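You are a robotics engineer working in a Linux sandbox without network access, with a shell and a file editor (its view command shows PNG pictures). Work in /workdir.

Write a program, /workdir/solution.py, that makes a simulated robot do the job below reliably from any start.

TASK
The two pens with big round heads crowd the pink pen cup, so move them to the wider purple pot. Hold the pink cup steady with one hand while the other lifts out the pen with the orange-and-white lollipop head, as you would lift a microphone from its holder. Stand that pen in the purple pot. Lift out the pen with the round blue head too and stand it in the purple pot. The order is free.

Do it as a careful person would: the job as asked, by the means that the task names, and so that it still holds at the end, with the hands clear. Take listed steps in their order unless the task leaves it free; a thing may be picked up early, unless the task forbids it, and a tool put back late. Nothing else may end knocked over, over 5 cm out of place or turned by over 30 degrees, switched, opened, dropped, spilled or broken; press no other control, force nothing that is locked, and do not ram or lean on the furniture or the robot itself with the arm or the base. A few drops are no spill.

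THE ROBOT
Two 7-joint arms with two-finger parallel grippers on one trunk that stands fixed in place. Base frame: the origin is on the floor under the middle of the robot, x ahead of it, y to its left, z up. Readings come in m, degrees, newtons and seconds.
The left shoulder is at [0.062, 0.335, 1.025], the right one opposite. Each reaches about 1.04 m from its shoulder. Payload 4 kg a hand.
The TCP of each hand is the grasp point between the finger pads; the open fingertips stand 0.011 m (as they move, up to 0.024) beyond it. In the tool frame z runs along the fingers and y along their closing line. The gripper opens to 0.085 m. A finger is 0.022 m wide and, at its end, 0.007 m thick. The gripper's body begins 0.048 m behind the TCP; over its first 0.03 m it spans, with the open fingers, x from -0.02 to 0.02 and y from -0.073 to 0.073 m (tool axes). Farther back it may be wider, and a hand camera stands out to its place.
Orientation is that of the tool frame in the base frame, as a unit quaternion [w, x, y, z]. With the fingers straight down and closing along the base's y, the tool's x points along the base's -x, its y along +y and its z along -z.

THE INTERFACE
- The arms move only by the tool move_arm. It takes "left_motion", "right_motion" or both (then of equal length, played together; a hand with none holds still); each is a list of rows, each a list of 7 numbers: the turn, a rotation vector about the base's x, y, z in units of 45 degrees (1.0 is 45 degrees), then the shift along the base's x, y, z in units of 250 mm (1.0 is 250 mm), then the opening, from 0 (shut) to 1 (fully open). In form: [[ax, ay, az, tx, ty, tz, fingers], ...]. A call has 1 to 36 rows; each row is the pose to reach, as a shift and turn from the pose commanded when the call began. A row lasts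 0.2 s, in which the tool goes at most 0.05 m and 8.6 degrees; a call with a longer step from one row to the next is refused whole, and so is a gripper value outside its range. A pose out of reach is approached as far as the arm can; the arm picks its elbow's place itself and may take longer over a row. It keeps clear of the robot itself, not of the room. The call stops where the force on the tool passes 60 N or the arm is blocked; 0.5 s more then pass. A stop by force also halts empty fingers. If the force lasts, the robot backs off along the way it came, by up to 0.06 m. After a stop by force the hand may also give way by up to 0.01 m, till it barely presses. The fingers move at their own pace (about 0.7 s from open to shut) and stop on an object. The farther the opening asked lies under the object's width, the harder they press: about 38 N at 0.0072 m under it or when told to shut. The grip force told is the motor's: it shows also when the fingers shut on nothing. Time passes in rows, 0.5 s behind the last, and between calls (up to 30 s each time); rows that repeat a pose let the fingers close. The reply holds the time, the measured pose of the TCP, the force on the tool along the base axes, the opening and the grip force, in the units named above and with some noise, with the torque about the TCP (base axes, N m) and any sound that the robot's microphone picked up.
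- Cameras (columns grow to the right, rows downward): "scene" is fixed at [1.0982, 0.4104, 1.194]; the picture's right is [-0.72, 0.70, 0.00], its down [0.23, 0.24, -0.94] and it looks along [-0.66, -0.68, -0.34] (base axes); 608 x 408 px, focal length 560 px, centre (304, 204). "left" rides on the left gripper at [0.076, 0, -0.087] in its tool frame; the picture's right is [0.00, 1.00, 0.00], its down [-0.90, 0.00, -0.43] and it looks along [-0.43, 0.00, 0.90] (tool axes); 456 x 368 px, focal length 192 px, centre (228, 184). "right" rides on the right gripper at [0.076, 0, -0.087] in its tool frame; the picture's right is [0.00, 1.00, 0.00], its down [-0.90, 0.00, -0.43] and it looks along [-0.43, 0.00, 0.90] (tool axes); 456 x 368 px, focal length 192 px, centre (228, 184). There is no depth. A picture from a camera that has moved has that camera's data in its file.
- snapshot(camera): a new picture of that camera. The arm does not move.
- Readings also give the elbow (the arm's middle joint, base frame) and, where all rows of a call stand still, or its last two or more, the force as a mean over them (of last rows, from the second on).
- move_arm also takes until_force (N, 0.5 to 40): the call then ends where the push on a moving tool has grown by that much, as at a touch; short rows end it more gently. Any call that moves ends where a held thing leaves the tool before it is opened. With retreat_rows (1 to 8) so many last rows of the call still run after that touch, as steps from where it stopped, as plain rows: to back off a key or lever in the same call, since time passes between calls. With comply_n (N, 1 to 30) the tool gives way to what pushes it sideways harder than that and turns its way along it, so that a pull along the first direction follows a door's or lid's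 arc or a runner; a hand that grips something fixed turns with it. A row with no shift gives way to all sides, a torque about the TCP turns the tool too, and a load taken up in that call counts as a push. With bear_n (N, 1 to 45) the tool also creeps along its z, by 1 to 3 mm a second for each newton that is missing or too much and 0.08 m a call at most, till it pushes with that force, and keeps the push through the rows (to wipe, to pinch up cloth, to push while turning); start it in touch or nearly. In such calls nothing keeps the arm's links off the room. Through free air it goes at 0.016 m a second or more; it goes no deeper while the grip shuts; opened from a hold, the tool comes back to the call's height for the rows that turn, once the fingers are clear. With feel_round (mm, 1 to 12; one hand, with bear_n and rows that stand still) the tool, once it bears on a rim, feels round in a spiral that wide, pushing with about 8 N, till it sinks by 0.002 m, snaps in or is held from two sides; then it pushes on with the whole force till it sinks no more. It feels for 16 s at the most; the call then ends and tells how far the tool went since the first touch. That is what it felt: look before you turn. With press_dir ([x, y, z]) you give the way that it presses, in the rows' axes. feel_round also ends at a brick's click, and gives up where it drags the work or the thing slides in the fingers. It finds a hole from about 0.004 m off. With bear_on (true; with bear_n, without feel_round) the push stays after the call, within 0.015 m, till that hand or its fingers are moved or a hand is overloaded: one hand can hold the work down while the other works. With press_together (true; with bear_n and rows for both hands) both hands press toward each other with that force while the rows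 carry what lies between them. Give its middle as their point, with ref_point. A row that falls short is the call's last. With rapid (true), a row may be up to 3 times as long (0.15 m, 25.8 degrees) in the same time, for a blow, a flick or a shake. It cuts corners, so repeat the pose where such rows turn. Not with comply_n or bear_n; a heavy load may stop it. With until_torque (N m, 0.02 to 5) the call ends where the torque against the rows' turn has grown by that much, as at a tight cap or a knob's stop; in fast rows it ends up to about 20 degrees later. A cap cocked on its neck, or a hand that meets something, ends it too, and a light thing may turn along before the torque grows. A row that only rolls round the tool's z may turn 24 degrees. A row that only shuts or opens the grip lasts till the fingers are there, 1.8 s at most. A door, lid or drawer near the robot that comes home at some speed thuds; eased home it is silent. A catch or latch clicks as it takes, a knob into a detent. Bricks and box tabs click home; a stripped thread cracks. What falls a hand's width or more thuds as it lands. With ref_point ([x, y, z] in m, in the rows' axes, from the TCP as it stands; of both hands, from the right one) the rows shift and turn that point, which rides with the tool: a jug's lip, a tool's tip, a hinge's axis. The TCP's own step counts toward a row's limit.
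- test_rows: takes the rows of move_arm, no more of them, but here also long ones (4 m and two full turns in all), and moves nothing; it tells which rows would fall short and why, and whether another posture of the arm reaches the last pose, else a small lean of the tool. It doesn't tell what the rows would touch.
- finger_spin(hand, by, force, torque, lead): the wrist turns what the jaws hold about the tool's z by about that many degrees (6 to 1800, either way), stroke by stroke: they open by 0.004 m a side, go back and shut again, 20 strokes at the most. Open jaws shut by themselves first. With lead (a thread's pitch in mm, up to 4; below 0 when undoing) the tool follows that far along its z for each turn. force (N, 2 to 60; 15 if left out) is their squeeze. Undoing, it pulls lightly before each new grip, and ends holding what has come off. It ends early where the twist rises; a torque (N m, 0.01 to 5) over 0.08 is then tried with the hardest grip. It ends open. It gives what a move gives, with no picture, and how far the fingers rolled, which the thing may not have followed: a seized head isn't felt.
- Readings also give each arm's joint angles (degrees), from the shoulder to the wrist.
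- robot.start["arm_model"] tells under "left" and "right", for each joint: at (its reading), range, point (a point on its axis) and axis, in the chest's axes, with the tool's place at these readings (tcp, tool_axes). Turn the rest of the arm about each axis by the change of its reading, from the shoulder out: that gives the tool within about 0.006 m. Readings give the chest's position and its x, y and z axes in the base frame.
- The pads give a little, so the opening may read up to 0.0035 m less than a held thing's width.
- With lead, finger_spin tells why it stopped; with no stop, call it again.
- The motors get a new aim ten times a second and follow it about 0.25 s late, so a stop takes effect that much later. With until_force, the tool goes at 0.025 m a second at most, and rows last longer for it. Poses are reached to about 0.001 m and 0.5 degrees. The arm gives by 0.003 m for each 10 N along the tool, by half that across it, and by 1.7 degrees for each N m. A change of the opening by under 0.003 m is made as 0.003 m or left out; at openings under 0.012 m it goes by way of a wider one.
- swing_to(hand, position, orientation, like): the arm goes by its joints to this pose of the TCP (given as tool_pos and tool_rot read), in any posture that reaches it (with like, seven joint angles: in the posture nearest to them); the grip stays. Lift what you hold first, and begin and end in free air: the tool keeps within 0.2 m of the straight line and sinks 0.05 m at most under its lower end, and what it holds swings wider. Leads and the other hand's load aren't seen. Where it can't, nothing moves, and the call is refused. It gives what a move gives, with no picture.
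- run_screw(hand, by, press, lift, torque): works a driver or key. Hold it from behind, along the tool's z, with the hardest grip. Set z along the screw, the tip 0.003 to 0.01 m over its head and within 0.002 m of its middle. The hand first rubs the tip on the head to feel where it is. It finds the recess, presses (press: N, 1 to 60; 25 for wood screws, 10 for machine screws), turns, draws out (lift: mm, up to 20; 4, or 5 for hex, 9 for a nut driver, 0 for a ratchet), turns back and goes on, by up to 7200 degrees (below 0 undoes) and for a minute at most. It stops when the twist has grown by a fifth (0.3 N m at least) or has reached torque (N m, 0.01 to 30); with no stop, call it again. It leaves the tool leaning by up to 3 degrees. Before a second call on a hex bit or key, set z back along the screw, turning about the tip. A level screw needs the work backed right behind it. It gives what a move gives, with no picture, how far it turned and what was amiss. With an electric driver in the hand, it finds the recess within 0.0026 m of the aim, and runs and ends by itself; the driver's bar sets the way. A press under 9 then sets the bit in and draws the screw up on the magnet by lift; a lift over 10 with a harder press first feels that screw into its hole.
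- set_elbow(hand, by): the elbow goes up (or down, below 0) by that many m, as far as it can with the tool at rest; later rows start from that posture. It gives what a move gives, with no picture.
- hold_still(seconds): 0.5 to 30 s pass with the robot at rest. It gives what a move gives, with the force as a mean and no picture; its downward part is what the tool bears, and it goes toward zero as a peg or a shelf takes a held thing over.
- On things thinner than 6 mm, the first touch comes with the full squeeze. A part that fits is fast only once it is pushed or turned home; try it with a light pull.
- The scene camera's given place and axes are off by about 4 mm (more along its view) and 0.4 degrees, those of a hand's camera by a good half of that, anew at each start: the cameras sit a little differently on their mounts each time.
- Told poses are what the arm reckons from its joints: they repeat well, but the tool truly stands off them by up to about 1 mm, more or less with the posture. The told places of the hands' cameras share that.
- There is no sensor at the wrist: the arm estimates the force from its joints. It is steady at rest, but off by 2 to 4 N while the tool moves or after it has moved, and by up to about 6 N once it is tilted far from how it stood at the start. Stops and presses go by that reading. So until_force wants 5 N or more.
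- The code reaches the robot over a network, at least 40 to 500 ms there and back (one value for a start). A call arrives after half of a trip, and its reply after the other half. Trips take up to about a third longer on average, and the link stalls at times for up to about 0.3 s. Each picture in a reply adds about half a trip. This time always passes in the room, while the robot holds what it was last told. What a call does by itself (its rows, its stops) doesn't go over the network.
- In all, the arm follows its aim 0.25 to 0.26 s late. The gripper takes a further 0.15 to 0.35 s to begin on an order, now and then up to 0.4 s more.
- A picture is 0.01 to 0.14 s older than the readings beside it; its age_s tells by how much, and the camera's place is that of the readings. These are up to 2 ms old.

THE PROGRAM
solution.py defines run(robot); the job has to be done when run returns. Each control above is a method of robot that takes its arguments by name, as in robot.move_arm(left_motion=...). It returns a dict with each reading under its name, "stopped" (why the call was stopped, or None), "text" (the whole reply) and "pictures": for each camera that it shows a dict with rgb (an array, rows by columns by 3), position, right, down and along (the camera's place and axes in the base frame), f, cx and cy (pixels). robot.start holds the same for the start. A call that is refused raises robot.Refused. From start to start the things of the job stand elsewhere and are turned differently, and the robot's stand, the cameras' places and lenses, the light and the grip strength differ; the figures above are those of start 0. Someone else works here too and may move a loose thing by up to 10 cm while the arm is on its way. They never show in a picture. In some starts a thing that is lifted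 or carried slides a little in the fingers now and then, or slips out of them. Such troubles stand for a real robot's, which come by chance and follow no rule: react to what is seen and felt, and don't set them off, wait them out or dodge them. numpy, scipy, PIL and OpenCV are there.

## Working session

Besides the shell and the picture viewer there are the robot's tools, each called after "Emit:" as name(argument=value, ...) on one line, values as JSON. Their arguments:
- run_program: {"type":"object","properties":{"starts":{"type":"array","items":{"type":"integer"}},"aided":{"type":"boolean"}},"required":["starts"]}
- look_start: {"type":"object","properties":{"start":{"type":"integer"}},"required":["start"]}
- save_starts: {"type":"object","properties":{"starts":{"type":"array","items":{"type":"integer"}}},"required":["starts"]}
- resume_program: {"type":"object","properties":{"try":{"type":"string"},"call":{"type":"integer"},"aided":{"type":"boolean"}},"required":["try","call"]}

Start 0 reads:
time: 0.0
left_tool_pos: [0.4538, 0.0724, 1.0392]
left_tool_rot: [0.0, 0.001, 1.0, 0.001]
left_force: [0.0, 0.0, 0.0]
left_ft_torque: [0.0, 0.0, 0.0]
left_opening: 0.0851
left_finger_force: 0.1
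left_joint angles: [24.8, 23.5, -12.6, 78.6, 5.1, 78.5, 142.6]
left_elbow: [0.2141, 0.265, 1.4107]
right_tool_pos: [0.4748, -0.2644, 1.0193]
right_tool_rot: [0.001, 0.001, 1.0, 0.001]
right_force: [0.0, 0.0, 0.0]
right_ft_torque: [0.0, 0.0, 0.0]
right_opening: 0.0851
right_finger_force: 0.0
right_joint angles: [-36.5, 37.5, -78.7, 90.0, 36.9, 83.0, 135.4]
right_elbow: [0.255, -0.4881, 1.363]
chest position: [-0.0001, -0.0, 1.0248]
chest axes: [[1.0, 0.0, 0.0], [0.0, 1.0, 0.0], [0.0, 0.0, 1.0]]
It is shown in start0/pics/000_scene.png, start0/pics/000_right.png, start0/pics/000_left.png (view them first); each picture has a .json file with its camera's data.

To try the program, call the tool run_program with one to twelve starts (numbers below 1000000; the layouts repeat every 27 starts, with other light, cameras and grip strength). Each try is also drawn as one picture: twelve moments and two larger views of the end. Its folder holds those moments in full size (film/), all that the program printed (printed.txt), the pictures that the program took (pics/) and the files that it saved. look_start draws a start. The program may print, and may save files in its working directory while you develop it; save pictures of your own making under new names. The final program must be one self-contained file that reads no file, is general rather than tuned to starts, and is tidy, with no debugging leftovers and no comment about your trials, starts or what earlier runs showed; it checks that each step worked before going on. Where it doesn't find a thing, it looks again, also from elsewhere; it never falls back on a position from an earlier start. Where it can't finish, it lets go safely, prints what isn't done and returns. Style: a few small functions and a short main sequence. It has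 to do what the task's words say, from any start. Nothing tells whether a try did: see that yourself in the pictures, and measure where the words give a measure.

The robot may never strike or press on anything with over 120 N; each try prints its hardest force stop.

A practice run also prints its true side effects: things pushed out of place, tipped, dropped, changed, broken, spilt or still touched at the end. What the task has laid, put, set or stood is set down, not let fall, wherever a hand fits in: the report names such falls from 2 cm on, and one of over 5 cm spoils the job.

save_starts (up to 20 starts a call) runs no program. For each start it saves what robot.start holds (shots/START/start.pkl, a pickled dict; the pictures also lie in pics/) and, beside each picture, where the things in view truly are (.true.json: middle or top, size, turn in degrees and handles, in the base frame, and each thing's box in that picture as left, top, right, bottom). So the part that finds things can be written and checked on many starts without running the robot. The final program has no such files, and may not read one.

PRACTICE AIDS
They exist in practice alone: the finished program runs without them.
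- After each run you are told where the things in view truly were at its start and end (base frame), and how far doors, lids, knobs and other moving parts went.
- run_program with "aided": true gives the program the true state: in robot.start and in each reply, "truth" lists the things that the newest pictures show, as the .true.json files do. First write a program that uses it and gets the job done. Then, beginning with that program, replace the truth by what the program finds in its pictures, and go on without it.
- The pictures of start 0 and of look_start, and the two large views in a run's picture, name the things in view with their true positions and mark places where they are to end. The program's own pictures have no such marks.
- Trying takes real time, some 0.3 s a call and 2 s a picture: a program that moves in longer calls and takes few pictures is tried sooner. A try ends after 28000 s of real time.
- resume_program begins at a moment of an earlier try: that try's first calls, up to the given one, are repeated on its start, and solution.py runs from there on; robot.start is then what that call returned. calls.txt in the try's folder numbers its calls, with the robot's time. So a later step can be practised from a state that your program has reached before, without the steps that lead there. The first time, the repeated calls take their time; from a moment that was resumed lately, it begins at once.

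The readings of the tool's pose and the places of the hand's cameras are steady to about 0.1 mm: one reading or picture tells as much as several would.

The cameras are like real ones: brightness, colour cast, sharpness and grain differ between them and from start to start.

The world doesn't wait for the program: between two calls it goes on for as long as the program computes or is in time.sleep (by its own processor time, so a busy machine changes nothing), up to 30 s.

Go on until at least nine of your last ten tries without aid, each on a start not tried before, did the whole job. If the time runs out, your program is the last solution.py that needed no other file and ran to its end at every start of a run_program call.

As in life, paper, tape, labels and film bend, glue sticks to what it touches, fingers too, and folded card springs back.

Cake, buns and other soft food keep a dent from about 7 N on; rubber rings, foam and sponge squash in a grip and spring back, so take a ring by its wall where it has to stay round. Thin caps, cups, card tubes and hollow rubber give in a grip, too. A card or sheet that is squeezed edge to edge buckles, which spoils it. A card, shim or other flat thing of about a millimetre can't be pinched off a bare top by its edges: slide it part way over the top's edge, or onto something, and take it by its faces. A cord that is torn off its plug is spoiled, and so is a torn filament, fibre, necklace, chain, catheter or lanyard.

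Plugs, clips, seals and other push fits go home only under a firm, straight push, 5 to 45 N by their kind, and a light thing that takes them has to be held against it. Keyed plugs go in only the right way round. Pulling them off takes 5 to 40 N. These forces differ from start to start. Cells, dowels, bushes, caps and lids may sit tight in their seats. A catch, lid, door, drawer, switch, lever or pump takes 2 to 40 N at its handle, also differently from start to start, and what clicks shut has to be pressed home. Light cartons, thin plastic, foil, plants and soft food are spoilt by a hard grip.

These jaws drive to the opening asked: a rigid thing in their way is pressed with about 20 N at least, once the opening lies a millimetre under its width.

```bash
cd /workdir; ls -laR . | head -50; cat start0/pics/*.json; nproc; free -g; python3 -c "import cv2, scipy, numpy; print(cv2.__version__, scipy.__version__, numpy.__version__)"; pip list 2>/dev/null
```

```text
.:
total 16
drwxr-xr-x  4 agent agent 4096 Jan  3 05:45 .
drwxr-xr-x 22 root  root  4096 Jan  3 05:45 ..
drwxr-xr-x  2 agent agent 4096 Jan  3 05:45 pics
drwxr-xr-x  3 agent agent 4096 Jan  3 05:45 start0

./pics:
total 8
drwxr-xr-x 2 agent agent 4096 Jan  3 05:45 .
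drwxr-xr-x 4 agent agent 4096 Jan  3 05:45 ..

./start0:
total 12
drwxr-xr-x 3 agent agent 4096 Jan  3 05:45 .
drwxr-xr-x 4 agent agent 4096 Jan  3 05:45 ..
drwxr-xr-x 2 agent agent 4096 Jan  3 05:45 pics

./start0/pics:
total 832
drwxr-xr-x 2 agent agent   4096 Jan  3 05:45 .
drwxr-xr-x 3 agent agent   4096 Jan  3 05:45 ..
-rw-r--r-- 1 agent agent    195 Jan  1  1970 000_left.json
-rw-r--r-- 1 agent agent 227717 Jan  1  1970 000_left.png
-rw-r--r-- 1 agent agent    195 Jan  1  1970 000_right.json
-rw-r--r-- 1 agent agent 237409 Jan  1  1970 000_right.png
-rw-r--r-- 1 agent agent    197 Jan  1  1970 000_scene.json
-rw-r--r-- 1 agent agent 362095 Jan  1  1970 000_scene.png
{"position": [0.3783, 0.0735, 1.1261], "right": [0.0027, 1.0, 0.0017], "down": [0.9021, -0.0031, 0.4315], "along": [0.4315, 0.0003, -0.9021], "f": 192.3, "cx": 228.0, "cy": 184.0, "age_s": 0.049}{"position": [0.3991, -0.2649, 1.1058], "right": [0.0021, 1.0, 0.0019], "down": [0.9014, -0.0027, 0.433], "along": [0.4331, 0.0008, -0.9014], "f": 192.3, "cx": 228.0, "cy": 184.0, "age_s": 0.027}{"position": [1.0982, 0.4104, 1.194], "right": [-0.7179, 0.6961, 0.0], "down": [0.2349, 0.2422, -0.9414], "along": [-0.6553, -0.6758, -0.3374], "f": 560.5, "cx": 304.0, "cy": 204.0, "age_s": 0.023}2
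               total        used        free      shared  buff/cache   available
Mem:               3           0           3           0           0           3
Swap:              0           0           0
4.12.0 1.16.1 2.3.5
```

View /workdir/start0/pics/000_scene.png

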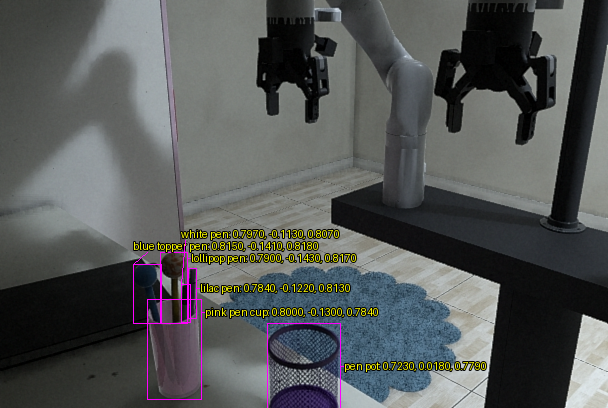

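View /workdir/start0/pics/000_right.png

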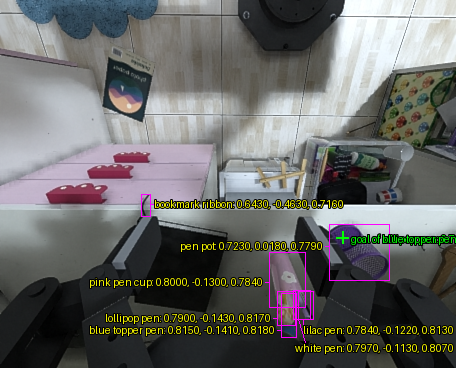

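View /workdir/start0/pics/000_left.png

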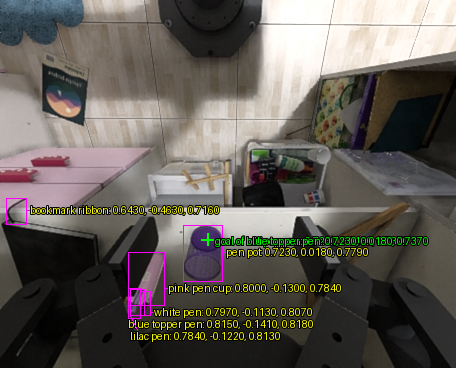

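Emit:
save_starts(starts=[0,1,2,3,4,5,6,7,8,9,10,11,12,13,14,15,16,17,18,19])

```text
shots/0: start.pkl, pics/000_scene.true.json, pics/000_right.true.json, pics/000_left.true.json
shots/1: start.pkl, pics/000_scene.true.json, pics/000_right.true.json, pics/000_left.true.json
shots/2: start.pkl, pics/000_scene.true.json, pics/000_right.true.json, pics/000_left.true.json
shots/3: start.pkl, pics/000_scene.true.json, pics/000_right.true.json, pics/000_left.true.json
shots/4: start.pkl, pics/000_scene.true.json, pics/000_right.true.json, pics/000_left.true.json
shots/5: start.pkl, pics/000_scene.true.json, pics/000_right.true.json, pics/000_left.true.json
shots/6: start.pkl, pics/000_scene.true.json, pics/000_right.true.json, pics/000_left.true.json
shots/7: start.pkl, pics/000_scene.true.json, pics/000_right.true.json, pics/000_left.true.json
shots/8: start.pkl, pics/000_scene.true.json, pics/000_right.true.json, pics/000_left.true.json
shots/9: start.pkl, pics/000_scene.true.json, pics/000_right.true.json, pics/000_left.true.json
shots/10: start.pkl, pics/000_scene.true.json, pics/000_right.true.json, pics/000_left.true.json
shots/11: start.pkl, pics/000_scene.true.json, pics/000_right.true.json, pics/000_left.true.json
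shots/12: start.pkl, pics/000_scene.true.json, pics/000_right.true.json, pics/000_left.true.json
shots/13: start.pkl, pics/000_scene.true.json, pics/000_right.true.json, pics/000_left.true.json
shots/14: start.pkl, pics/000_scene.true.json, pics/000_right.true.json, pics/000_left.true.json
shots/15: start.pkl, pics/000_scene.true.json, pics/000_right.true.json, pics/000_left.true.json
shots/16: start.pkl, pics/000_scene.true.json, pics/000_right.true.json, pics/000_left.true.json
shots/17: start.pkl, pics/000_scene.true.json, pics/000_right.true.json, pics/000_left.true.json
shots/18: start.pkl, pics/000_scene.true.json, pics/000_right.true.json, pics/000_left.true.json
shots/19: start.pkl, pics/000_scene.true.json, pics/000_right.true.json, pics/000_left.true.json
```

Emit:
save_starts(starts=[20,21,22,23,24,25,26])

```text
shots/20: start.pkl, pics/000_scene.true.json, pics/000_right.true.json, pics/000_left.true.json
shots/21: start.pkl, pics/000_scene.true.json, pics/000_right.true.json, pics/000_left.true.json
shots/22: start.pkl, pics/000_scene.true.json, pics/000_right.true.json, pics/000_left.true.json
shots/23: start.pkl, pics/000_scene.true.json, pics/000_right.true.json, pics/000_left.true.json
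shots/24: start.pkl, pics/000_scene.true.json, pics/000_right.true.json, pics/000_left.true.json
shots/25: start.pkl, pics/000_scene.true.json, pics/000_right.true.json, pics/000_left.true.json
shots/26: start.pkl, pics/000_scene.true.json, pics/000_right.true.json, pics/000_left.true.json
```

```bash
cd /workdir; ls shots/0 shots/0/pics; cat shots/0/pics/000_right.true.json; echo; python3 -c "
import pickle
d=pickle.load(open('shots/0/start.pkl','rb'))
for k,v in d.items():
    if k!='pictures': print(k, repr(v))
for k,v in d['pictures'].items(): print(k,{a:(b if a!='rgb' else b.shape) for a,b in v.items()})
"
```

```text
shots/0:
pics
start.pkl

shots/0/pics:
000_left.json
000_left.png
000_left.true.json
000_right.json
000_right.png
000_right.true.json
000_scene.json
000_scene.png
000_scene.true.json
{"time_s": 0.0, "things": [{"name": "pink pen cup", "centre": [0.8, -0.13, 0.784], "size": [0.06, 0.057, 0.108], "yaw": -90.0, "tilt": 0, "foot_top_z": [0.73, 0.838], "box": [269, 252, 305, 307]}, {"name": "lollipop pen", "centre": [0.79, -0.143, 0.817], "size": [0.033, 0.033, 0.17], "yaw": -93.0, "tilt": 14, "foot_top_z": [0.728, 0.905], "box": [277, 291, 295, 325]}, {"name": "pen pot", "centre": [0.723, 0.018, 0.779], "size": [0.08, 0.08, 0.098], "yaw": 100.0, "tilt": 0, "foot_top_z": [0.73, 0.828], "box": [329, 224, 389, 280]}, {"name": "blue topper pen", "centre": [0.815, -0.141, 0.818], "size": [0.028, 0.028, 0.17], "yaw": -91.0, "tilt": 7, "foot_top_z": [0.732, 0.905], "box": [281, 293, 296, 337]}, {"name": "lilac pen", "centre": [0.784, -0.122, 0.813], "size": [0.009, 0.009, 0.158], "yaw": -90.0, "tilt": 7, "foot_top_z": [0.733, 0.892], "box": [293, 290, 310, 319]}, {"name": "bookmark ribbon", "centre": [0.643, -0.463, 0.716], "corners": [[0.669, -0.454, 0.738], [0.669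, -0.454, 0.738], [0.634, -0.466, 0.702], [0.634, -0.467, 0.678]], "top_z": 0.738, "box": [141, 194, 150, 216]}, {"name": "white pen", "centre": [0.797, -0.113, 0.807], "size": [0.01, 0.01, 0.147], "yaw": -90.0, "tilt": 7, "foot_top_z": [0.733, 0.881], "box": [298, 291, 313, 319]}]}
stopped None
text 'time: 0.0\nleft_tool_pos: [0.4538, 0.0724, 1.0392]\nleft_tool_rot: [0.0, 0.001, 1.0, 0.001]\nleft_force: [0.0, 0.0, 0.0]\nleft_ft_torque: [0.0, 0.0, 0.0]\nleft_opening: 0.0851\nleft_finger_force: 0.1\nleft_joint angles: [24.8, 23.5, -12.6, 78.6, 5.1, 78.5, 142.6]\nleft_elbow: [0.2141, 0.265, 1.4107]\nright_tool_pos: [0.4748, -0.2644, 1.0193]\nright_tool_rot: [0.001, 0.001, 1.0, 0.001]\nright_force: [0.0, 0.0, 0.0]\nright_ft_torque: [0.0, 0.0, 0.0]\nright_opening: 0.0851\nright_finger_force: 0.0\nright_joint angles: [-36.5, 37.5, -78.7, 90.0, 36.9, 83.0, 135.4]\nright_elbow: [0.255, -0.4881, 1.363]\nchest position: [-0.0001, -0.0, 1.0248]\nchest axes: [[1.0, 0.0, 0.0], [0.0, 1.0, 0.0], [0.0, 0.0, 1.0]]'
time 0.0
left_tool_pos [0.4538, 0.0724, 1.0392]
left_tool_rot [0.0, 0.001, 1.0, 0.001]
left_force [0.0, 0.0, 0.0]
left_ft_torque [0.0, 0.0, 0.0]
left_opening 0.0851
left_finger_force 0.1
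left_joint angles [24.8, 23.5, -12.6, 78.6, 5.1, 78.5, 142.6]
left_elbow [0.2141, 0.265, 1.4107]
right_tool_pos [0.4748, -0.2644, 1.0193]
right_tool_rot [0.001, 0.001, 1.0, 0.001]
right_force [0.0, 0.0, 0.0]
right_ft_torque [0.0, 0.0, 0.0]
right_opening 0.0851
right_finger_force 0.0
right_joint angles [-36.5, 37.5, -78.7, 90.0, 36.9, 83.0, 135.4]
right_elbow [0.255, -0.4881, 1.363]
chest position [-0.0001, -0.0, 1.0248]
chest axes [[1.0, 0.0, 0.0], [0.0, 1.0, 0.0], [0.0, 0.0, 1.0]]
arm_model {'left': {'at': [24.83, 23.54, -12.64, 78.6, 5.14, 78.49, 142.61], 'range': [[-175.0, 175.0], [-126.0, 126.0], [-175.0, 175.0], [2.0, 145.0], [-175.0, 175.0], [-117.0, 117.0], [-175.0, 175.0]], 'point': [[0.06, 0.33, -0.1284], [0.0623, 0.3349, 0.0], [0.1412, 0.3054, 0.1929], [0.2137, 0.265, 0.3863], [0.3719, 0.1356, 0.345], [0.4541, 0.0723, 0.3238], [0.4539, 0.0723, 0.1563]], 'axis': [[0.0, 0.0, -1.0], [0.42, 0.9075, 0.0], [0.3624, -0.1677, 0.9168], [0.5919, 0.8012, -0.0874], [0.7773, -0.5962, -0.2007], [0.6086, 0.7935, 0.0003], [-0.0008, 0.001, -1.0]], 'slides': [False, False, False, False, False, False, False], 'tcp': [0.4538, 0.0725, 0.0143], 'tool_axes': [[-1.0, 0.0017, 0.0008], [0.0017, 1.0, 0.001], [-0.0008, 0.001, -1.0]]}, 'right': {'at': [-36.5, 37.46, -78.68, 90.04, 36.93, 83.02, 135.44], 'range': [[-175.0, 175.0], [-126.0, 126.0], [-175.0, 175.0], [2.0, 145.0], [-175.0, 175.0], [-117.0, 117.0], [-175.0, 175.0]], 'point': [[0.06, -0.33, -0.1284], [0.0568, -0.3343, 0.0], [0.1559, -0.4156, 0.167], [0.2555, -0.4877, 0.3378], [0.3998, -0.3388, 0.3166], [0.4747, -0.2649, 0.3039], [0.4748, -0.2646, 0.1364]], 'axis': [[0.0, 0.0, 1.0], [0.5949, 0.8038, 0.0], [-0.4889, 0.3618, -0.7938], [-0.5089, 0.6207, 0.5964], [-0.7082, -0.6958, 0.1199], [-0.7008, 0.7133, 0.0], [-0.0012, -0.0012,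 1.0]], 'slides': [False, False, False, False, False, False, False], 'tcp': [0.475, -0.2644, -0.0056], 'tool_axes': [[-1.0, 0.0011, -0.0012], [0.0011, 1.0, 0.0012], [0.0012, 0.0012, -1.0]]}}
scene {'position': array([1.0982, 0.4104, 1.194 ]), 'right': array([-0.7179,  0.6961,  0.    ]), 'down': array([ 0.2349,  0.2422, -0.9414]), 'along': array([-0.6553, -0.6758, -0.3374]), 'f': 560.5, 'cx': 304.0, 'cy': 204.0, 'age_s': 0.023, 'rgb': (408, 608, 3)}
right {'position': array([ 0.3991, -0.2649,  1.1058]), 'right': array([0.0021, 1.    , 0.0019]), 'down': array([ 0.9014, -0.0027,  0.433 ]), 'along': array([ 4.331e-01,  8.000e-04, -9.014e-01]), 'f': 192.3, 'cx': 228.0, 'cy': 184.0, 'age_s': 0.027, 'rgb': (368, 456, 3)}
left {'position': array([0.3783, 0.0735, 1.1261]), 'right': array([0.0027, 1.    , 0.0017]), 'down': array([ 0.9021, -0.0031,  0.4315]), 'along': array([ 4.315e-01,  3.000e-04, -9.021e-01]), 'f': 192.3, 'cx': 228.0, 'cy': 184.0, 'age_s': 0.049, 'rgb': (368, 456, 3)}
```

```bash
cd /workdir; cat > tr.py <<'E'
import json,pickle,glob
def truth(s):
    T={}
    for f in glob.glob(f'shots/{s}/pics/*.true.json'):
        for t in json.load(open(f))['things']: T[t['name']]=t
    return T
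def start(s): return pickle.load(open(f'shots/{s}/start.pkl','rb'))
E
python3 -c "
from tr import *
for s in range(27):
    T=truth(s); d=start(s)
    print(s, 'L',d['left_tool_pos'],'R',d['right_tool_pos'],'chest',d['chest position'],'cam',d['pictures']['scene']['position'],d['pictures']['scene']['along'],d['pictures']['scene']['f'],d['pictures']['left']['f'])
    for n,t in sorted(T.items()): print('    ',n,t['centre'],t.get('size'),t.get('yaw'),t.get('tilt'),t.get('foot_top_z'))
"
python3 -c "
from tr import *
import numpy as np
from PIL import Image
for cam in ['scene','left','right']:
  for k in range(3):
    ims=[start(s)['pictures'][cam]['rgb'] for s in range(9*k,9*k+9)]
    print([i.shape for i in ims])
    Image.fromarray(np.vstack([np.hstack(ims[i*3:i*3+3]) for i in range(3)])).save(f'pics/m_{cam}{k}.png')
"
```

```text
0 L [0.4538, 0.0724, 1.0392] R [0.4748, -0.2644, 1.0193] chest [-0.0001, -0.0, 1.0248] cam [1.0982 0.4104 1.194 ] [-0.6553 -0.6758 -0.3374] 560.5 192.3
     blue topper pen [0.815, -0.141, 0.818] [0.028, 0.028, 0.17] -91.0 7 [0.732, 0.905]
     bookmark ribbon [0.643, -0.463, 0.716] None None None None
     lilac pen [0.784, -0.122, 0.813] [0.009, 0.009, 0.158] -90.0 7 [0.733, 0.892]
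     lollipop pen [0.79, -0.143, 0.817] [0.033, 0.033, 0.17] -93.0 14 [0.728, 0.905]
     pen pot [0.723, 0.018, 0.779] [0.08, 0.08, 0.098] 100.0 0 [0.73, 0.828]
     pink pen cup [0.8, -0.13, 0.784] [0.06, 0.057, 0.108] -90.0 0 [0.73, 0.838]
     white pen [0.797, -0.113, 0.807] [0.01, 0.01, 0.147] -90.0 7 [0.733, 0.881]
1 L [0.4249, 0.1766, 1.0186] R [0.4841, -0.2478, 1.0505] chest [-0.0001, -0.0001, 1.0248] cam [ 0.1495 -0.863   1.5462] [ 0.5492  0.6118 -0.5692] 560.5 192.3
     blue topper pen [0.815, -0.091, 0.818] [0.028, 0.028, 0.17] -91.0 7 [0.732, 0.905]
     bookmark ribbon [0.643, -0.413, 0.716] None None None None
     lilac pen [0.784, -0.072, 0.813] [0.009, 0.009, 0.158] -90.0 7 [0.733, 0.892]
     lollipop pen [0.79, -0.093, 0.817] [0.033, 0.033, 0.17] -93.0 14 [0.728, 0.905]
     pen pot [0.914, -0.032, 0.779] [0.08, 0.08, 0.098] -39.0 0 [0.73, 0.828]
     pink pen cup [0.8, -0.08, 0.784] [0.06, 0.057, 0.108] -90.0 0 [0.73, 0.838]
     white pen [0.797, -0.063, 0.807] [0.01, 0.01, 0.147] -90.0 7 [0.733, 0.881]
2 L [0.4951, 0.2246, 1.0462] R [0.4726, -0.2688, 1.0192] chest [0.0002, -0.0001, 1.0248] cam [ 0.1632 -0.5737  1.141 ] [ 0.5911  0.7731 -0.2301] 560.5 192.3
     blue topper pen [0.815, -0.041, 0.818] [0.028, 0.028, 0.17] -91.0 7 [0.732, 0.905]
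     bookmark ribbon [0.643, -0.363, 0.716] None None None None
     lilac pen [0.784, -0.022, 0.813] [0.009, 0.009, 0.158] -90.0 7 [0.733, 0.892]
     lollipop pen [0.79, -0.043, 0.817] [0.033, 0.033, 0.17] -93.0 14 [0.728, 0.905]
     pen pot [0.762, 0.065, 0.779] [0.08, 0.08, 0.098] 96.0 0 [0.73, 0.828]
     pink pen cup [0.8, -0.03, 0.784] [0.06, 0.057, 0.108] -90.0 0 [0.73, 0.838]
     white pen [0.797, -0.013, 0.807] [0.01, 0.01, 0.147] -90.0 7 [0.733, 0.881]
3 L [0.5638, 0.1941, 1.0194] R [0.4216, -0.1826, 1.0194] chest [0.0, -0.0, 1.0249] cam [ 0.6663 -0.7062  1.1818] [-0.0818  0.9514 -0.2969] 560.5 192.3
     blue topper pen [0.815, -0.091, 0.818] [0.028, 0.028, 0.17] -91.0 7 [0.732, 0.905]
     lilac pen [0.784, -0.072, 0.813] [0.009, 0.009, 0.158] -90.0 7 [0.733, 0.892]
     lollipop pen [0.79, -0.093, 0.817] [0.033, 0.033, 0.17] -93.0 14 [0.728, 0.905]
     pen pot [0.808, 0.031, 0.779] [0.08, 0.08, 0.098] 56.0 0 [0.73, 0.828]
     pink pen cup [0.8, -0.08, 0.784] [0.06, 0.057, 0.108] -90.0 0 [0.73, 0.838]
     white pen [0.797, -0.063, 0.807] [0.01, 0.01, 0.147] -90.0 7 [0.733, 0.881]
     wooden hanger [0.773, 0.371, 0.736] [0.426, 0.012, 0.221] 157.0 90 [0.73, 0.742]
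4 L [0.3527, 0.1309, 1.0185] R [0.3608, -0.108, 1.0184] chest [-0.0, -0.0001, 1.0249] cam [ 0.0918 -0.7684  1.572 ] [ 0.4074  0.7176 -0.5649] 560.5 192.3
     blue topper pen [0.765, 0.009, 0.818] [0.028, 0.028, 0.17] -91.0 7 [0.732, 0.905]
     bookmark ribbon [0.593, -0.313, 0.716] None None None None
     lilac pen [0.734, 0.028, 0.813] [0.009, 0.009, 0.158] -90.0 7 [0.733, 0.892]
     lollipop pen [0.74, 0.007, 0.817] [0.033, 0.033, 0.17] -93.0 14 [0.728, 0.905]
     pen pot [0.921, 0.043, 0.779] [0.08, 0.08, 0.098] -104.0 0 [0.73, 0.828]
     pink pen cup [0.75, 0.02, 0.784] [0.06, 0.057, 0.108] -90.0 0 [0.73, 0.838]
5 L [0.5183, 0.1646, 1.0192] R [0.4759, -0.2634, 1.0577] chest [-0.0003, 0.0001, 1.0248] cam [-0.1243  0.6947  1.1739] [ 0.6684 -0.7158 -0.2021] 560.5 192.3
     black notebook [0.783, -0.303, 0.738] [0.213, 0.3, 0.016] -103.0 0 [0.73, 0.746]
     blue topper pen [0.765, -0.041, 0.818] [0.028, 0.028, 0.17] -91.0 7 [0.732, 0.905]
     bookmark ribbon [0.593, -0.363, 0.716] None None None None
     lilac pen [0.734, -0.022, 0.813] [0.009, 0.009, 0.158] -90.0 7 [0.733, 0.892]
     lollipop pen [0.74, -0.043, 0.817] [0.033, 0.033, 0.17] -93.0 14 [0.728, 0.905]
     notebook cover [0.783, -0.302, 0.748] None None None None
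     pen pot [0.694, 0.096, 0.779] [0.08, 0.08, 0.098] 155.0 0 [0.73, 0.828]
     pink pen cup [0.75, -0.03, 0.784] [0.06, 0.057, 0.108] -90.0 0 [0.73, 0.838]
     white pen [0.747, -0.013, 0.807] [0.01, 0.01, 0.147] -90.0 7 [0.733, 0.881]
6 L [0.438, 0.1402, 1.0195] R [0.4667, -0.2785, 1.0847] chest [0.0002, -0.0, 1.0248] cam [ 0.6189 -0.7215  1.3232] [ 0.0113  0.8862 -0.4631] 560.5 192.3
     blue topper pen [0.815, -0.141, 0.818] [0.028, 0.028, 0.17] -91.0 7 [0.732, 0.905]
     bookmark ribbon [0.643, -0.463, 0.716] None None None None
     lilac pen [0.784, -0.122, 0.813] [0.009, 0.009, 0.158] -90.0 7 [0.733, 0.892]
     lollipop pen [0.79, -0.143, 0.817] [0.033, 0.033, 0.17] -93.0 14 [0.728, 0.905]
     pen pot [0.738, -0.021, 0.779] [0.08, 0.08, 0.098] 67.0 0 [0.73, 0.828]
     pink pen cup [0.8, -0.13, 0.784] [0.06, 0.057, 0.108] -90.0 0 [0.73, 0.838]
7 L [0.3644, 0.0949, 1.0193] R [0.4187, -0.1899, 1.0717] chest [0.0, 0.0001, 1.0249] cam [ 0.145  -0.6221  1.1119] [ 0.5608  0.8089 -0.1767] 560.5 192.3
     blue topper pen [0.765, -0.091, 0.818] [0.028, 0.028, 0.17] -91.0 7 [0.732, 0.905]
     lilac pen [0.734, -0.072, 0.813] [0.009, 0.009, 0.158] -90.0 7 [0.733, 0.892]
     lollipop pen [0.74, -0.093, 0.817] [0.033, 0.033, 0.17] -93.0 14 [0.728, 0.905]
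     pen pot [0.953, 0.061, 0.779] [0.08, 0.08, 0.098] -178.0 0 [0.73, 0.828]
     pink pen cup [0.75, -0.08, 0.784] [0.06, 0.057, 0.108] -90.0 0 [0.73, 0.838]
     white pen [0.747, -0.063, 0.807] [0.01, 0.01, 0.147] -90.0 7 [0.733, 0.881]
8 L [0.5071, 0.1956, 1.0191] R [0.4641, -0.2831, 1.0193] chest [0.0002, -0.0001, 1.0247] cam [-0.1991 -1.2313  1.3368] [ 0.5379  0.8038 -0.2543] 560.5 192.3
     black notebook [0.783, -0.353, 0.738] [0.213, 0.3, 0.016] -103.0 0 [0.73, 0.746]
     blue topper pen [0.765, -0.091, 0.818] [0.028, 0.028, 0.17] -91.0 7 [0.732, 0.905]
     bookmark ribbon [0.593, -0.413, 0.716] None None None None
     lilac pen [0.734, -0.072, 0.813] [0.009, 0.009, 0.158] -90.0 7 [0.733, 0.892]
     lollipop pen [0.74, -0.093, 0.817] [0.033, 0.033, 0.17] -93.0 14 [0.728, 0.905]
     notebook cover [0.783, -0.352, 0.748] None None None None
     pen pot [0.746, 0.089, 0.779] [0.08, 0.08, 0.098] 98.0 0 [0.73, 0.828]
     pink pen cup [0.75, -0.08, 0.784] [0.06, 0.057, 0.108] -90.0 0 [0.73, 0.838]
     white pen [0.747, -0.063, 0.807] [0.01, 0.01, 0.147] -90.0 7 [0.733, 0.881]
     wooden hanger [0.723, 0.371, 0.736] [0.426, 0.012, 0.221] 157.0 90 [0.73, 0.742]
9 L [0.5174, 0.1662, 1.019] R [0.43, -0.3321, 1.019] chest [-0.0, 0.0, 1.0248] cam [-0.0986 -0.9281  1.2091] [ 0.6073  0.7681 -0.2031] 560.5 192.3
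     black notebook [0.733, -0.403, 0.738] [0.213, 0.3, 0.016] -103.0 0 [0.73, 0.746]
     blue topper pen [0.715, -0.141, 0.818] [0.028, 0.028, 0.17] -91.0 7 [0.732, 0.905]
     bookmark ribbon [0.543, -0.463, 0.716] None None None None
     lilac pen [0.684, -0.122, 0.813] [0.009, 0.009, 0.158] -90.0 7 [0.733, 0.892]
     lollipop pen [0.69, -0.143, 0.817] [0.033, 0.033, 0.17] -93.0 14 [0.728, 0.905]
     notebook cover [0.733, -0.402, 0.748] None None None None
     pen pot [0.616, 0.064, 0.779] [0.08, 0.08, 0.098] -154.0 0 [0.73, 0.828]
     pink pen cup [0.7, -0.13, 0.784] [0.06, 0.057, 0.108] -90.0 0 [0.73, 0.838]
     white pen [0.697, -0.113, 0.807] [0.01, 0.01, 0.147] -90.0 7 [0.733, 0.881]
     wooden hanger [0.673, 0.321, 0.736] [0.426, 0.012, 0.221] 157.0 90 [0.73, 0.742]
10 L [0.5317, 0.113, 1.0711] R [0.4433, -0.315, 1.0194] chest [0.0002, 0.0, 1.0247] cam [ 0.0515 -0.9114  1.5314] [ 0.4844  0.7068 -0.5155] 560.5 192.3
     black notebook [0.733, -0.402, 0.738] [0.213, 0.3, 0.016] -103.0 0 [0.73, 0.746]
     blue topper pen [0.715, -0.141, 0.818] [0.028, 0.028, 0.17] -91.0 7 [0.732, 0.905]
     bookmark ribbon [0.543, -0.463, 0.716] None None None None
     lilac pen [0.684, -0.122, 0.813] [0.009, 0.009, 0.158] -90.0 7 [0.733, 0.892]
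     lollipop pen [0.69, -0.143, 0.817] [0.033, 0.033, 0.17] -93.0 14 [0.728, 0.905]
     notebook cover [0.733, -0.402, 0.748] None None None None
     pen pot [0.593, 0.044, 0.779] [0.08, 0.08, 0.098] 135.0 0 [0.73, 0.828]
     pink pen cup [0.7, -0.13, 0.784] [0.06, 0.057, 0.108] -90.0 0 [0.73, 0.838]
     white pen [0.697, -0.113, 0.807] [0.01, 0.01, 0.147] -90.0 7 [0.733, 0.881]
11 L [0.516, 0.1696, 1.0187] R [0.4874, -0.2426, 1.067] chest [0.0, 0.0, 1.0247] cam [-0.0473  0.7655  1.1472] [ 0.7032 -0.6929 -0.1593] 560.5 192.3
     blue topper pen [0.815, -0.091, 0.818] [0.028, 0.028, 0.17] -91.0 7 [0.732, 0.905]
     bookmark ribbon [0.643, -0.413, 0.716] None None None None
     lilac pen [0.784, -0.072, 0.813] [0.009, 0.009, 0.158] -90.0 7 [0.733, 0.892]
     lollipop pen [0.79, -0.093, 0.817] [0.033, 0.033, 0.17] -93.0 14 [0.728, 0.905]
     pen pot [0.878, 0.108, 0.779] [0.08, 0.08, 0.098] -27.0 0 [0.73, 0.828]
     pink pen cup [0.8, -0.08, 0.784] [0.06, 0.057, 0.108] -90.0 0 [0.73, 0.838]
     white pen [0.797, -0.063, 0.807] [0.01, 0.01, 0.147] -90.0 7 [0.733, 0.881]
12 L [0.5283, 0.1265, 1.019] R [0.405, -0.2183, 1.0792] chest [0.0002, -0.0, 1.025] cam [ 0.1022 -1.0193  1.1676] [ 0.5049  0.8469 -0.1669] 560.5 192.3
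     blue topper pen [0.765, -0.091, 0.818] [0.028, 0.028, 0.17] -91.0 7 [0.732, 0.905]
     lilac pen [0.734, -0.072, 0.813] [0.009, 0.009, 0.158] -90.0 7 [0.733, 0.892]
     lollipop pen [0.74, -0.093, 0.817] [0.033, 0.033, 0.17] -93.0 14 [0.728, 0.905]
     pen pot [0.975, 0.091, 0.779] [0.08, 0.08, 0.098] -130.0 0 [0.73, 0.828]
     pink pen cup [0.75, -0.08, 0.784] [0.06, 0.057, 0.108] -90.0 0 [0.73, 0.838]
     white pen [0.747, -0.063, 0.807] [0.01, 0.01, 0.147] -90.0 7 [0.733, 0.881]
13 L [0.5542, 0.1941, 1.0192] R [0.408, -0.2117, 1.0836] chest [-0.0, -0.0001, 1.0248] cam [ 0.1075 -0.9804  1.1556] [ 0.4664  0.8704 -0.1576] 560.5 192.3
     blue topper pen [0.815, -0.041, 0.818] [0.028, 0.028, 0.17] -91.0 7 [0.732, 0.905]
     lilac pen [0.784, -0.022, 0.813] [0.009, 0.009, 0.158] -90.0 7 [0.733, 0.892]
     lollipop pen [0.79, -0.043, 0.817] [0.033, 0.033, 0.17] -93.0 14 [0.728, 0.905]
     pen pot [0.691, 0.029, 0.779] [0.08, 0.08, 0.098] 116.0 0 [0.73, 0.828]
     pink pen cup [0.8, -0.03, 0.784] [0.06, 0.057, 0.108] -90.0 0 [0.73, 0.838]
     white pen [0.797, -0.013, 0.807] [0.01, 0.01, 0.147] -90.0 7 [0.733, 0.881]
14 L [0.536, 0.0908, 1.0189] R [0.532, -0.4316, 1.0192] chest [-0.0002, -0.0002, 1.0249] cam [ 0.0621 -0.5211  1.3677] [ 0.7426  0.4324 -0.5115] 560.5 192.3
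     black notebook [0.733, -0.402, 0.738] [0.213, 0.3, 0.016] -103.0 0 [0.73, 0.746]
     blue topper pen [0.715, -0.141, 0.818] [0.028, 0.028, 0.17] -91.0 7 [0.732, 0.905]
     bookmark ribbon [0.543, -0.463, 0.716] None None None None
     lilac pen [0.684, -0.122, 0.813] [0.009, 0.009, 0.158] -90.0 7 [0.733, 0.892]
     lollipop pen [0.69, -0.143, 0.817] [0.033, 0.033, 0.17] -93.0 14 [0.728, 0.905]
     notebook cover [0.733, -0.402, 0.748] None None None None
     pen pot [0.588, -0.117, 0.779] [0.08, 0.08, 0.098] 76.0 0 [0.73, 0.828]
     pink pen cup [0.7, -0.13, 0.784] [0.06, 0.057, 0.108] -90.0 0 [0.73, 0.838]
     white pen [0.697, -0.113, 0.807] [0.01, 0.01, 0.147] -90.0 7 [0.733, 0.881]
     wooden hanger [0.673, 0.321, 0.736] [0.426, 0.012, 0.221] 158.0 90 [0.73, 0.742]
15 L [0.4408, 0.131, 1.053] R [0.4441, -0.3128, 1.0191] chest [0.0001, 0.0001, 1.0248] cam [ 0.7154 -0.7227  1.3473] [-0.1972  0.8503 -0.4879] 560.5 192.3
     black notebook [0.783, -0.403, 0.738] [0.213, 0.3, 0.016] -103.0 0 [0.73, 0.746]
     blue topper pen [0.765, -0.141, 0.818] [0.028, 0.028, 0.17] -91.0 7 [0.732, 0.905]
     bookmark ribbon [0.593, -0.463, 0.716] None None None None
     lilac pen [0.734, -0.122, 0.813] [0.009, 0.009, 0.158] -90.0 7 [0.733, 0.892]
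     lollipop pen [0.74, -0.143, 0.817] [0.033, 0.033, 0.17] -93.0 14 [0.728, 0.905]
     notebook cover [0.783, -0.402, 0.748] None None None None
     pen pot [0.688, 0.024, 0.779] [0.08, 0.08, 0.098] 127.0 0 [0.73, 0.828]
     pink pen cup [0.75, -0.13, 0.784] [0.06, 0.057, 0.108] -90.0 0 [0.73, 0.838]
     white pen [0.747, -0.113, 0.807] [0.01, 0.01, 0.147] -90.0 7 [0.733, 0.881]
16 L [0.4459, 0.1141, 1.0898] R [0.4207, -0.1866, 1.0192] chest [0.0001, 0.0001, 1.0247] cam [ 0.28   -0.6506  1.2076] [ 0.5333  0.7984 -0.2796] 560.5 192.3
     blue topper pen [0.815, -0.091, 0.818] [0.028, 0.028, 0.17] -91.0 7 [0.732, 0.905]
     bookmark ribbon [0.643, -0.413, 0.716] None None None None
     lilac pen [0.784, -0.072, 0.813] [0.009, 0.009, 0.158] -90.0 7 [0.733, 0.892]
     lollipop pen [0.79, -0.093, 0.817] [0.033, 0.033, 0.17] -93.0 14 [0.728, 0.905]
     pen pot [0.99, 0.035, 0.779] [0.08, 0.08, 0.098] -139.0 0 [0.73, 0.828]
     pink pen cup [0.8, -0.08, 0.784] [0.06, 0.057, 0.108] -90.0 0 [0.73, 0.838]
     white pen [0.797, -0.063, 0.807] [0.01, 0.01, 0.147] -90.0 7 [0.733, 0.881]
17 L [0.3607, 0.1072, 1.0192] R [0.4643, -0.2833, 1.0667] chest [0.0, 0.0001, 1.025] cam [0.1804 0.4156 1.3494] [ 0.5497 -0.6743 -0.4932] 560.5 192.3
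     blue topper pen [0.765, -0.091, 0.818] [0.028, 0.028, 0.17] -91.0 7 [0.732, 0.905]
     bookmark ribbon [0.593, -0.413, 0.716] None None None None
     lilac pen [0.734, -0.072, 0.813] [0.009, 0.009, 0.158] -90.0 7 [0.733, 0.892]
     lollipop pen [0.74, -0.093, 0.817] [0.033, 0.033, 0.17] -93.0 14 [0.728, 0.905]
     pen pot [0.751, 0.023, 0.779] [0.08, 0.08, 0.098] 110.0 0 [0.73, 0.828]
     pink pen cup [0.75, -0.08, 0.784] [0.06, 0.057, 0.108] -90.0 0 [0.73, 0.838]
     white pen [0.747, -0.063, 0.807] [0.01, 0.01, 0.147] -90.0 7 [0.733, 0.881]
18 L [0.5338, 0.1005, 1.0191] R [0.4794, -0.322, 1.0192] chest [-0.0001, 0.0002, 1.025] cam [ 1.0186 -0.7222  1.2625] [-0.4911  0.7833 -0.3811] 560.5 192.3
     blue topper pen [0.815, -0.141, 0.818] [0.028, 0.028, 0.17] -91.0 7 [0.732, 0.905]
     bookmark ribbon [0.643, -0.463, 0.716] None None None None
     lilac pen [0.784, -0.122, 0.813] [0.009, 0.009, 0.158] -90.0 7 [0.733, 0.892]
     lollipop pen [0.79, -0.143, 0.817] [0.033, 0.033, 0.17] -93.0 14 [0.728, 0.905]
     pen pot [0.852, 0.032, 0.779] [0.08, 0.08, 0.098] 114.0 0 [0.73, 0.828]
     pink pen cup [0.8, -0.13, 0.784] [0.06, 0.057, 0.108] -90.0 0 [0.73, 0.838]
     white pen [0.797, -0.113, 0.807] [0.01, 0.01, 0.147] -90.0 7 [0.733, 0.881]
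19 L [0.4249, 0.1756, 1.086] R [0.4963, -0.2224, 1.0632] chest [0.0, 0.0, 1.0247] cam [0.1667 0.5407 1.1954] [ 0.6598 -0.7047 -0.2608] 560.5 192.3
     blue topper pen [0.765, -0.091, 0.818] [0.028, 0.028, 0.17] -91.0 7 [0.732, 0.905]
     bookmark ribbon [0.593, -0.413, 0.716] None None None None
     lilac pen [0.734, -0.072, 0.813] [0.009, 0.009, 0.158] -90.0 7 [0.733, 0.892]
     lollipop pen [0.74, -0.093, 0.817] [0.033, 0.033, 0.17] -93.0 14 [0.728, 0.905]
     notebook cover [0.783, -0.352, 0.748] None None None None
     pen pot [0.942, 0.133, 0.779] [0.08, 0.08, 0.098] 88.0 0 [0.73, 0.828]
     pink pen cup [0.75, -0.08, 0.784] [0.06, 0.057, 0.108] -90.0 0 [0.73, 0.838]
     white pen [0.747, -0.063, 0.807] [0.01, 0.01, 0.147] -90.0 7 [0.733, 0.881]
20 L [0.3495, 0.1385, 1.0189] R [0.3217, -0.196, 1.0197] chest [0.0001, 0.0001, 1.0248] cam [ 0.2964 -0.7354  1.221 ] [ 0.4802  0.8304 -0.2825] 560.5 192.3
     blue topper pen [0.765, -0.091, 0.818] [0.028, 0.028, 0.17] -91.0 7 [0.732, 0.905]
     lollipop pen [0.74, -0.093, 0.817] [0.033, 0.033, 0.17] -93.0 14 [0.728, 0.905]
     pen pot [0.966, 0.037, 0.779] [0.08, 0.08, 0.098] -13.0 0 [0.73, 0.828]
     pink pen cup [0.75, -0.08, 0.784] [0.06, 0.057, 0.108] -90.0 0 [0.73, 0.838]
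21 L [0.5105, 0.1854, 1.0857] R [0.3897, -0.2443, 1.0193] chest [0.0002, 0.0001, 1.0248] cam [-0.0815  0.805   1.2373] [ 0.7146 -0.664  -0.2202] 560.5 192.3
     blue topper pen [0.765, -0.091, 0.818] [0.028, 0.028, 0.17] -91.0 7 [0.732, 0.905]
     bookmark ribbon [0.593, -0.413, 0.716] None None None None
     lilac pen [0.734, -0.072, 0.813] [0.009, 0.009, 0.158] -90.0 7 [0.733, 0.892]
     lollipop pen [0.74, -0.093, 0.817] [0.033, 0.033, 0.17] -93.0 14 [0.728, 0.905]
     pen pot [0.876, 0.071, 0.779] [0.08, 0.08, 0.098] -122.0 0 [0.73, 0.828]
     pink pen cup [0.75, -0.08, 0.784] [0.06, 0.057, 0.108] -90.0 0 [0.73, 0.838]
     white pen [0.747, -0.063, 0.807] [0.01, 0.01, 0.147] -90.0 7 [0.733, 0.881]
22 L [0.4363, 0.1452, 1.0193] R [0.4422, -0.3161, 1.0758] chest [-0.0001, 0.0001, 1.0247] cam [ 0.1273 -1.0194  1.3804] [ 0.4407  0.8369 -0.3246] 560.5 192.3
     blue topper pen [0.815, -0.141, 0.818] [0.028, 0.028, 0.17] -91.0 7 [0.732, 0.905]
     bookmark ribbon [0.643, -0.463, 0.716] None None None None
     lollipop pen [0.79, -0.143, 0.817] [0.033, 0.033, 0.17] -93.0 14 [0.728, 0.905]
     pen pot [1.0, 0.079, 0.779] [0.08, 0.08, 0.098] -98.0 0 [0.73, 0.828]
     pink pen cup [0.8, -0.13, 0.784] [0.06, 0.057, 0.108] -90.0 0 [0.73, 0.838]
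23 L [0.5391, 0.2169, 1.0191] R [0.46, -0.2891, 1.019] chest [0.0001, -0.0002, 1.0247] cam [ 0.0417 -0.9619  1.1285] [ 0.5248  0.8398 -0.1389] 560.5 192.3
     black notebook [0.783, -0.353, 0.738] [0.213, 0.3, 0.016] -103.0 0 [0.73, 0.746]
     blue topper pen [0.765, -0.091, 0.818] [0.028, 0.028, 0.17] -91.0 7 [0.732, 0.905]
     bookmark ribbon [0.593, -0.413, 0.716] None None None None
     lilac pen [0.734, -0.072, 0.813] [0.009, 0.009, 0.158] -90.0 7 [0.733, 0.892]
     lollipop pen [0.74, -0.093, 0.817] [0.033, 0.033, 0.17] -93.0 14 [0.728, 0.905]
     notebook cover [0.783, -0.352, 0.748] None None None None
     pen pot [0.794, 0.118, 0.779] [0.08, 0.08, 0.098] 64.0 0 [0.73, 0.828]
     pink pen cup [0.75, -0.08, 0.784] [0.06, 0.057, 0.108] -90.0 0 [0.73, 0.838]
     white pen [0.747, -0.063, 0.807] [0.01, 0.01, 0.147] -90.0 7 [0.733, 0.881]
     wooden hanger [0.723, 0.371, 0.736] [0.426, 0.012, 0.221] 157.0 90 [0.73, 0.742]
24 L [0.5189, 0.1618, 1.0188] R [0.4004, -0.2268, 1.0502] chest [-0.0001, 0.0, 1.0248] cam [-0.1505 -0.7996  1.1587] [ 0.7285  0.6661 -0.1599] 560.5 192.3
     blue topper pen [0.765, -0.091, 0.818] [0.028, 0.028, 0.17] -91.0 7 [0.732, 0.905]
     bookmark ribbon [0.593, -0.413, 0.716] None None None None
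     lilac pen [0.734, -0.072, 0.813] [0.009, 0.009, 0.158] -90.0 7 [0.733, 0.892]
     lollipop pen [0.74, -0.093, 0.817] [0.033, 0.033, 0.17] -93.0 14 [0.728, 0.905]
     pen pot [0.818, 0.043, 0.779] [0.08, 0.08, 0.098] -84.0 0 [0.73, 0.828]
     pink pen cup [0.75, -0.08, 0.784] [0.06, 0.057, 0.108] -90.0 0 [0.73, 0.838]
     white pen [0.747, -0.063, 0.807] [0.01, 0.01, 0.147] -90.0 7 [0.733, 0.881]
     wooden hanger [0.723, 0.371, 0.736] [0.426, 0.012, 0.221] 157.0 90 [0.73, 0.742]
25 L [0.5123, 0.1826, 1.0193] R [0.4207, -0.1858, 1.0191] chest [0.0001, 0.0, 1.0248] cam [-0.1414  0.9513  1.8098] [ 0.54   -0.6036 -0.5866] 560.5 192.3
     blue topper pen [0.815, -0.041, 0.818] [0.028, 0.028, 0.17] -91.0 7 [0.732, 0.905]
     bookmark ribbon [0.643, -0.363, 0.716] None None None None
     lilac pen [0.784, -0.022, 0.813] [0.009, 0.009, 0.158] -90.0 7 [0.733, 0.892]
     lollipop pen [0.79, -0.043, 0.817] [0.033, 0.033, 0.17] -93.0 14 [0.728, 0.905]
     pen pot [0.834, 0.132, 0.779] [0.08, 0.08, 0.098] 3.0 0 [0.73, 0.828]
     pink pen cup [0.8, -0.03, 0.784] [0.06, 0.057, 0.108] -90.0 0 [0.73, 0.838]
     white pen [0.797, -0.013, 0.807] [0.01, 0.01, 0.147] -90.0 7 [0.733, 0.881]
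26 L [0.5168, 0.1696, 1.0196] R [0.4543, -0.3001, 1.056] chest [0.0001, -0.0, 1.0248] cam [ 0.5997 -0.7574  1.2557] [-0.0157  0.9353 -0.3536] 560.5 192.3
     blue topper pen [0.765, -0.091, 0.818] [0.028, 0.028, 0.17] -91.0 7 [0.732, 0.905]
     bookmark ribbon [0.593, -0.413, 0.716] None None None None
     lilac pen [0.734, -0.072, 0.813] [0.009, 0.009, 0.158] -90.0 7 [0.733, 0.892]
     lollipop pen [0.74, -0.093, 0.817] [0.033, 0.033, 0.17] -93.0 14 [0.728, 0.905]
     pen pot [0.729, 0.082, 0.779] [0.08, 0.08, 0.098] -14.0 0 [0.73, 0.828]
     pink pen cup [0.75, -0.08, 0.784] [0.06, 0.057, 0.108] -90.0 0 [0.73, 0.838]
     white pen [0.747, -0.063, 0.807] [0.01, 0.01, 0.147] -90.0 7 [0.733, 0.881]
     wooden hanger [0.723, 0.371, 0.736] [0.426, 0.012, 0.221] 157.0 90 [0.73, 0.742]
[(408, 608, 3), (408, 608, 3), (408, 608, 3), (408, 608, 3), (408, 608, 3), (408, 608, 3), (408, 608, 3), (408, 608, 3), (408, 608, 3)]
[(408, 608, 3), (408, 608, 3), (408, 608, 3), (408, 608, 3), (408, 608, 3), (408, 608, 3), (408, 608, 3), (408, 608, 3), (408, 608, 3)]
[(408, 608, 3), (408, 608, 3), (408, 608, 3), (408, 608, 3), (408, 608, 3), (408, 608, 3), (408, 608, 3), (408, 608, 3), (408, 608, 3)]
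[(368, 456, 3), (368, 456, 3), (368, 456, 3), (368, 456, 3), (368, 456, 3), (368, 456, 3), (368, 456, 3), (368, 456, 3), (368, 456, 3)]
[(368, 456, 3), (368, 456, 3), (368, 456, 3), (368, 456, 3), (368, 456, 3), (368, 456, 3), (368, 456, 3), (368, 456, 3), (368, 456, 3)]
[(368, 456, 3), (368, 456, 3), (368, 456, 3), (368, 456, 3), (368, 456, 3), (368, 456, 3), (368, 456, 3), (368, 456, 3), (368, 456, 3)]
[(368, 456, 3), (368, 456, 3), (368, 456, 3), (368, 456, 3), (368, 456, 3), (368, 456, 3), (368, 456, 3), (368, 456, 3), (368, 456, 3)]
[(368, 456, 3), (368, 456, 3), (368, 456, 3), (368, 456, 3), (368, 456, 3), (368, 456, 3), (368, 456, 3), (368, 456, 3), (368, 456, 3)]
[(368, 456, 3), (368, 456, 3), (368, 456, 3), (368, 456, 3), (368, 456, 3), (368, 456, 3), (368, 456, 3), (368, 456, 3), (368, 456, 3)]
```

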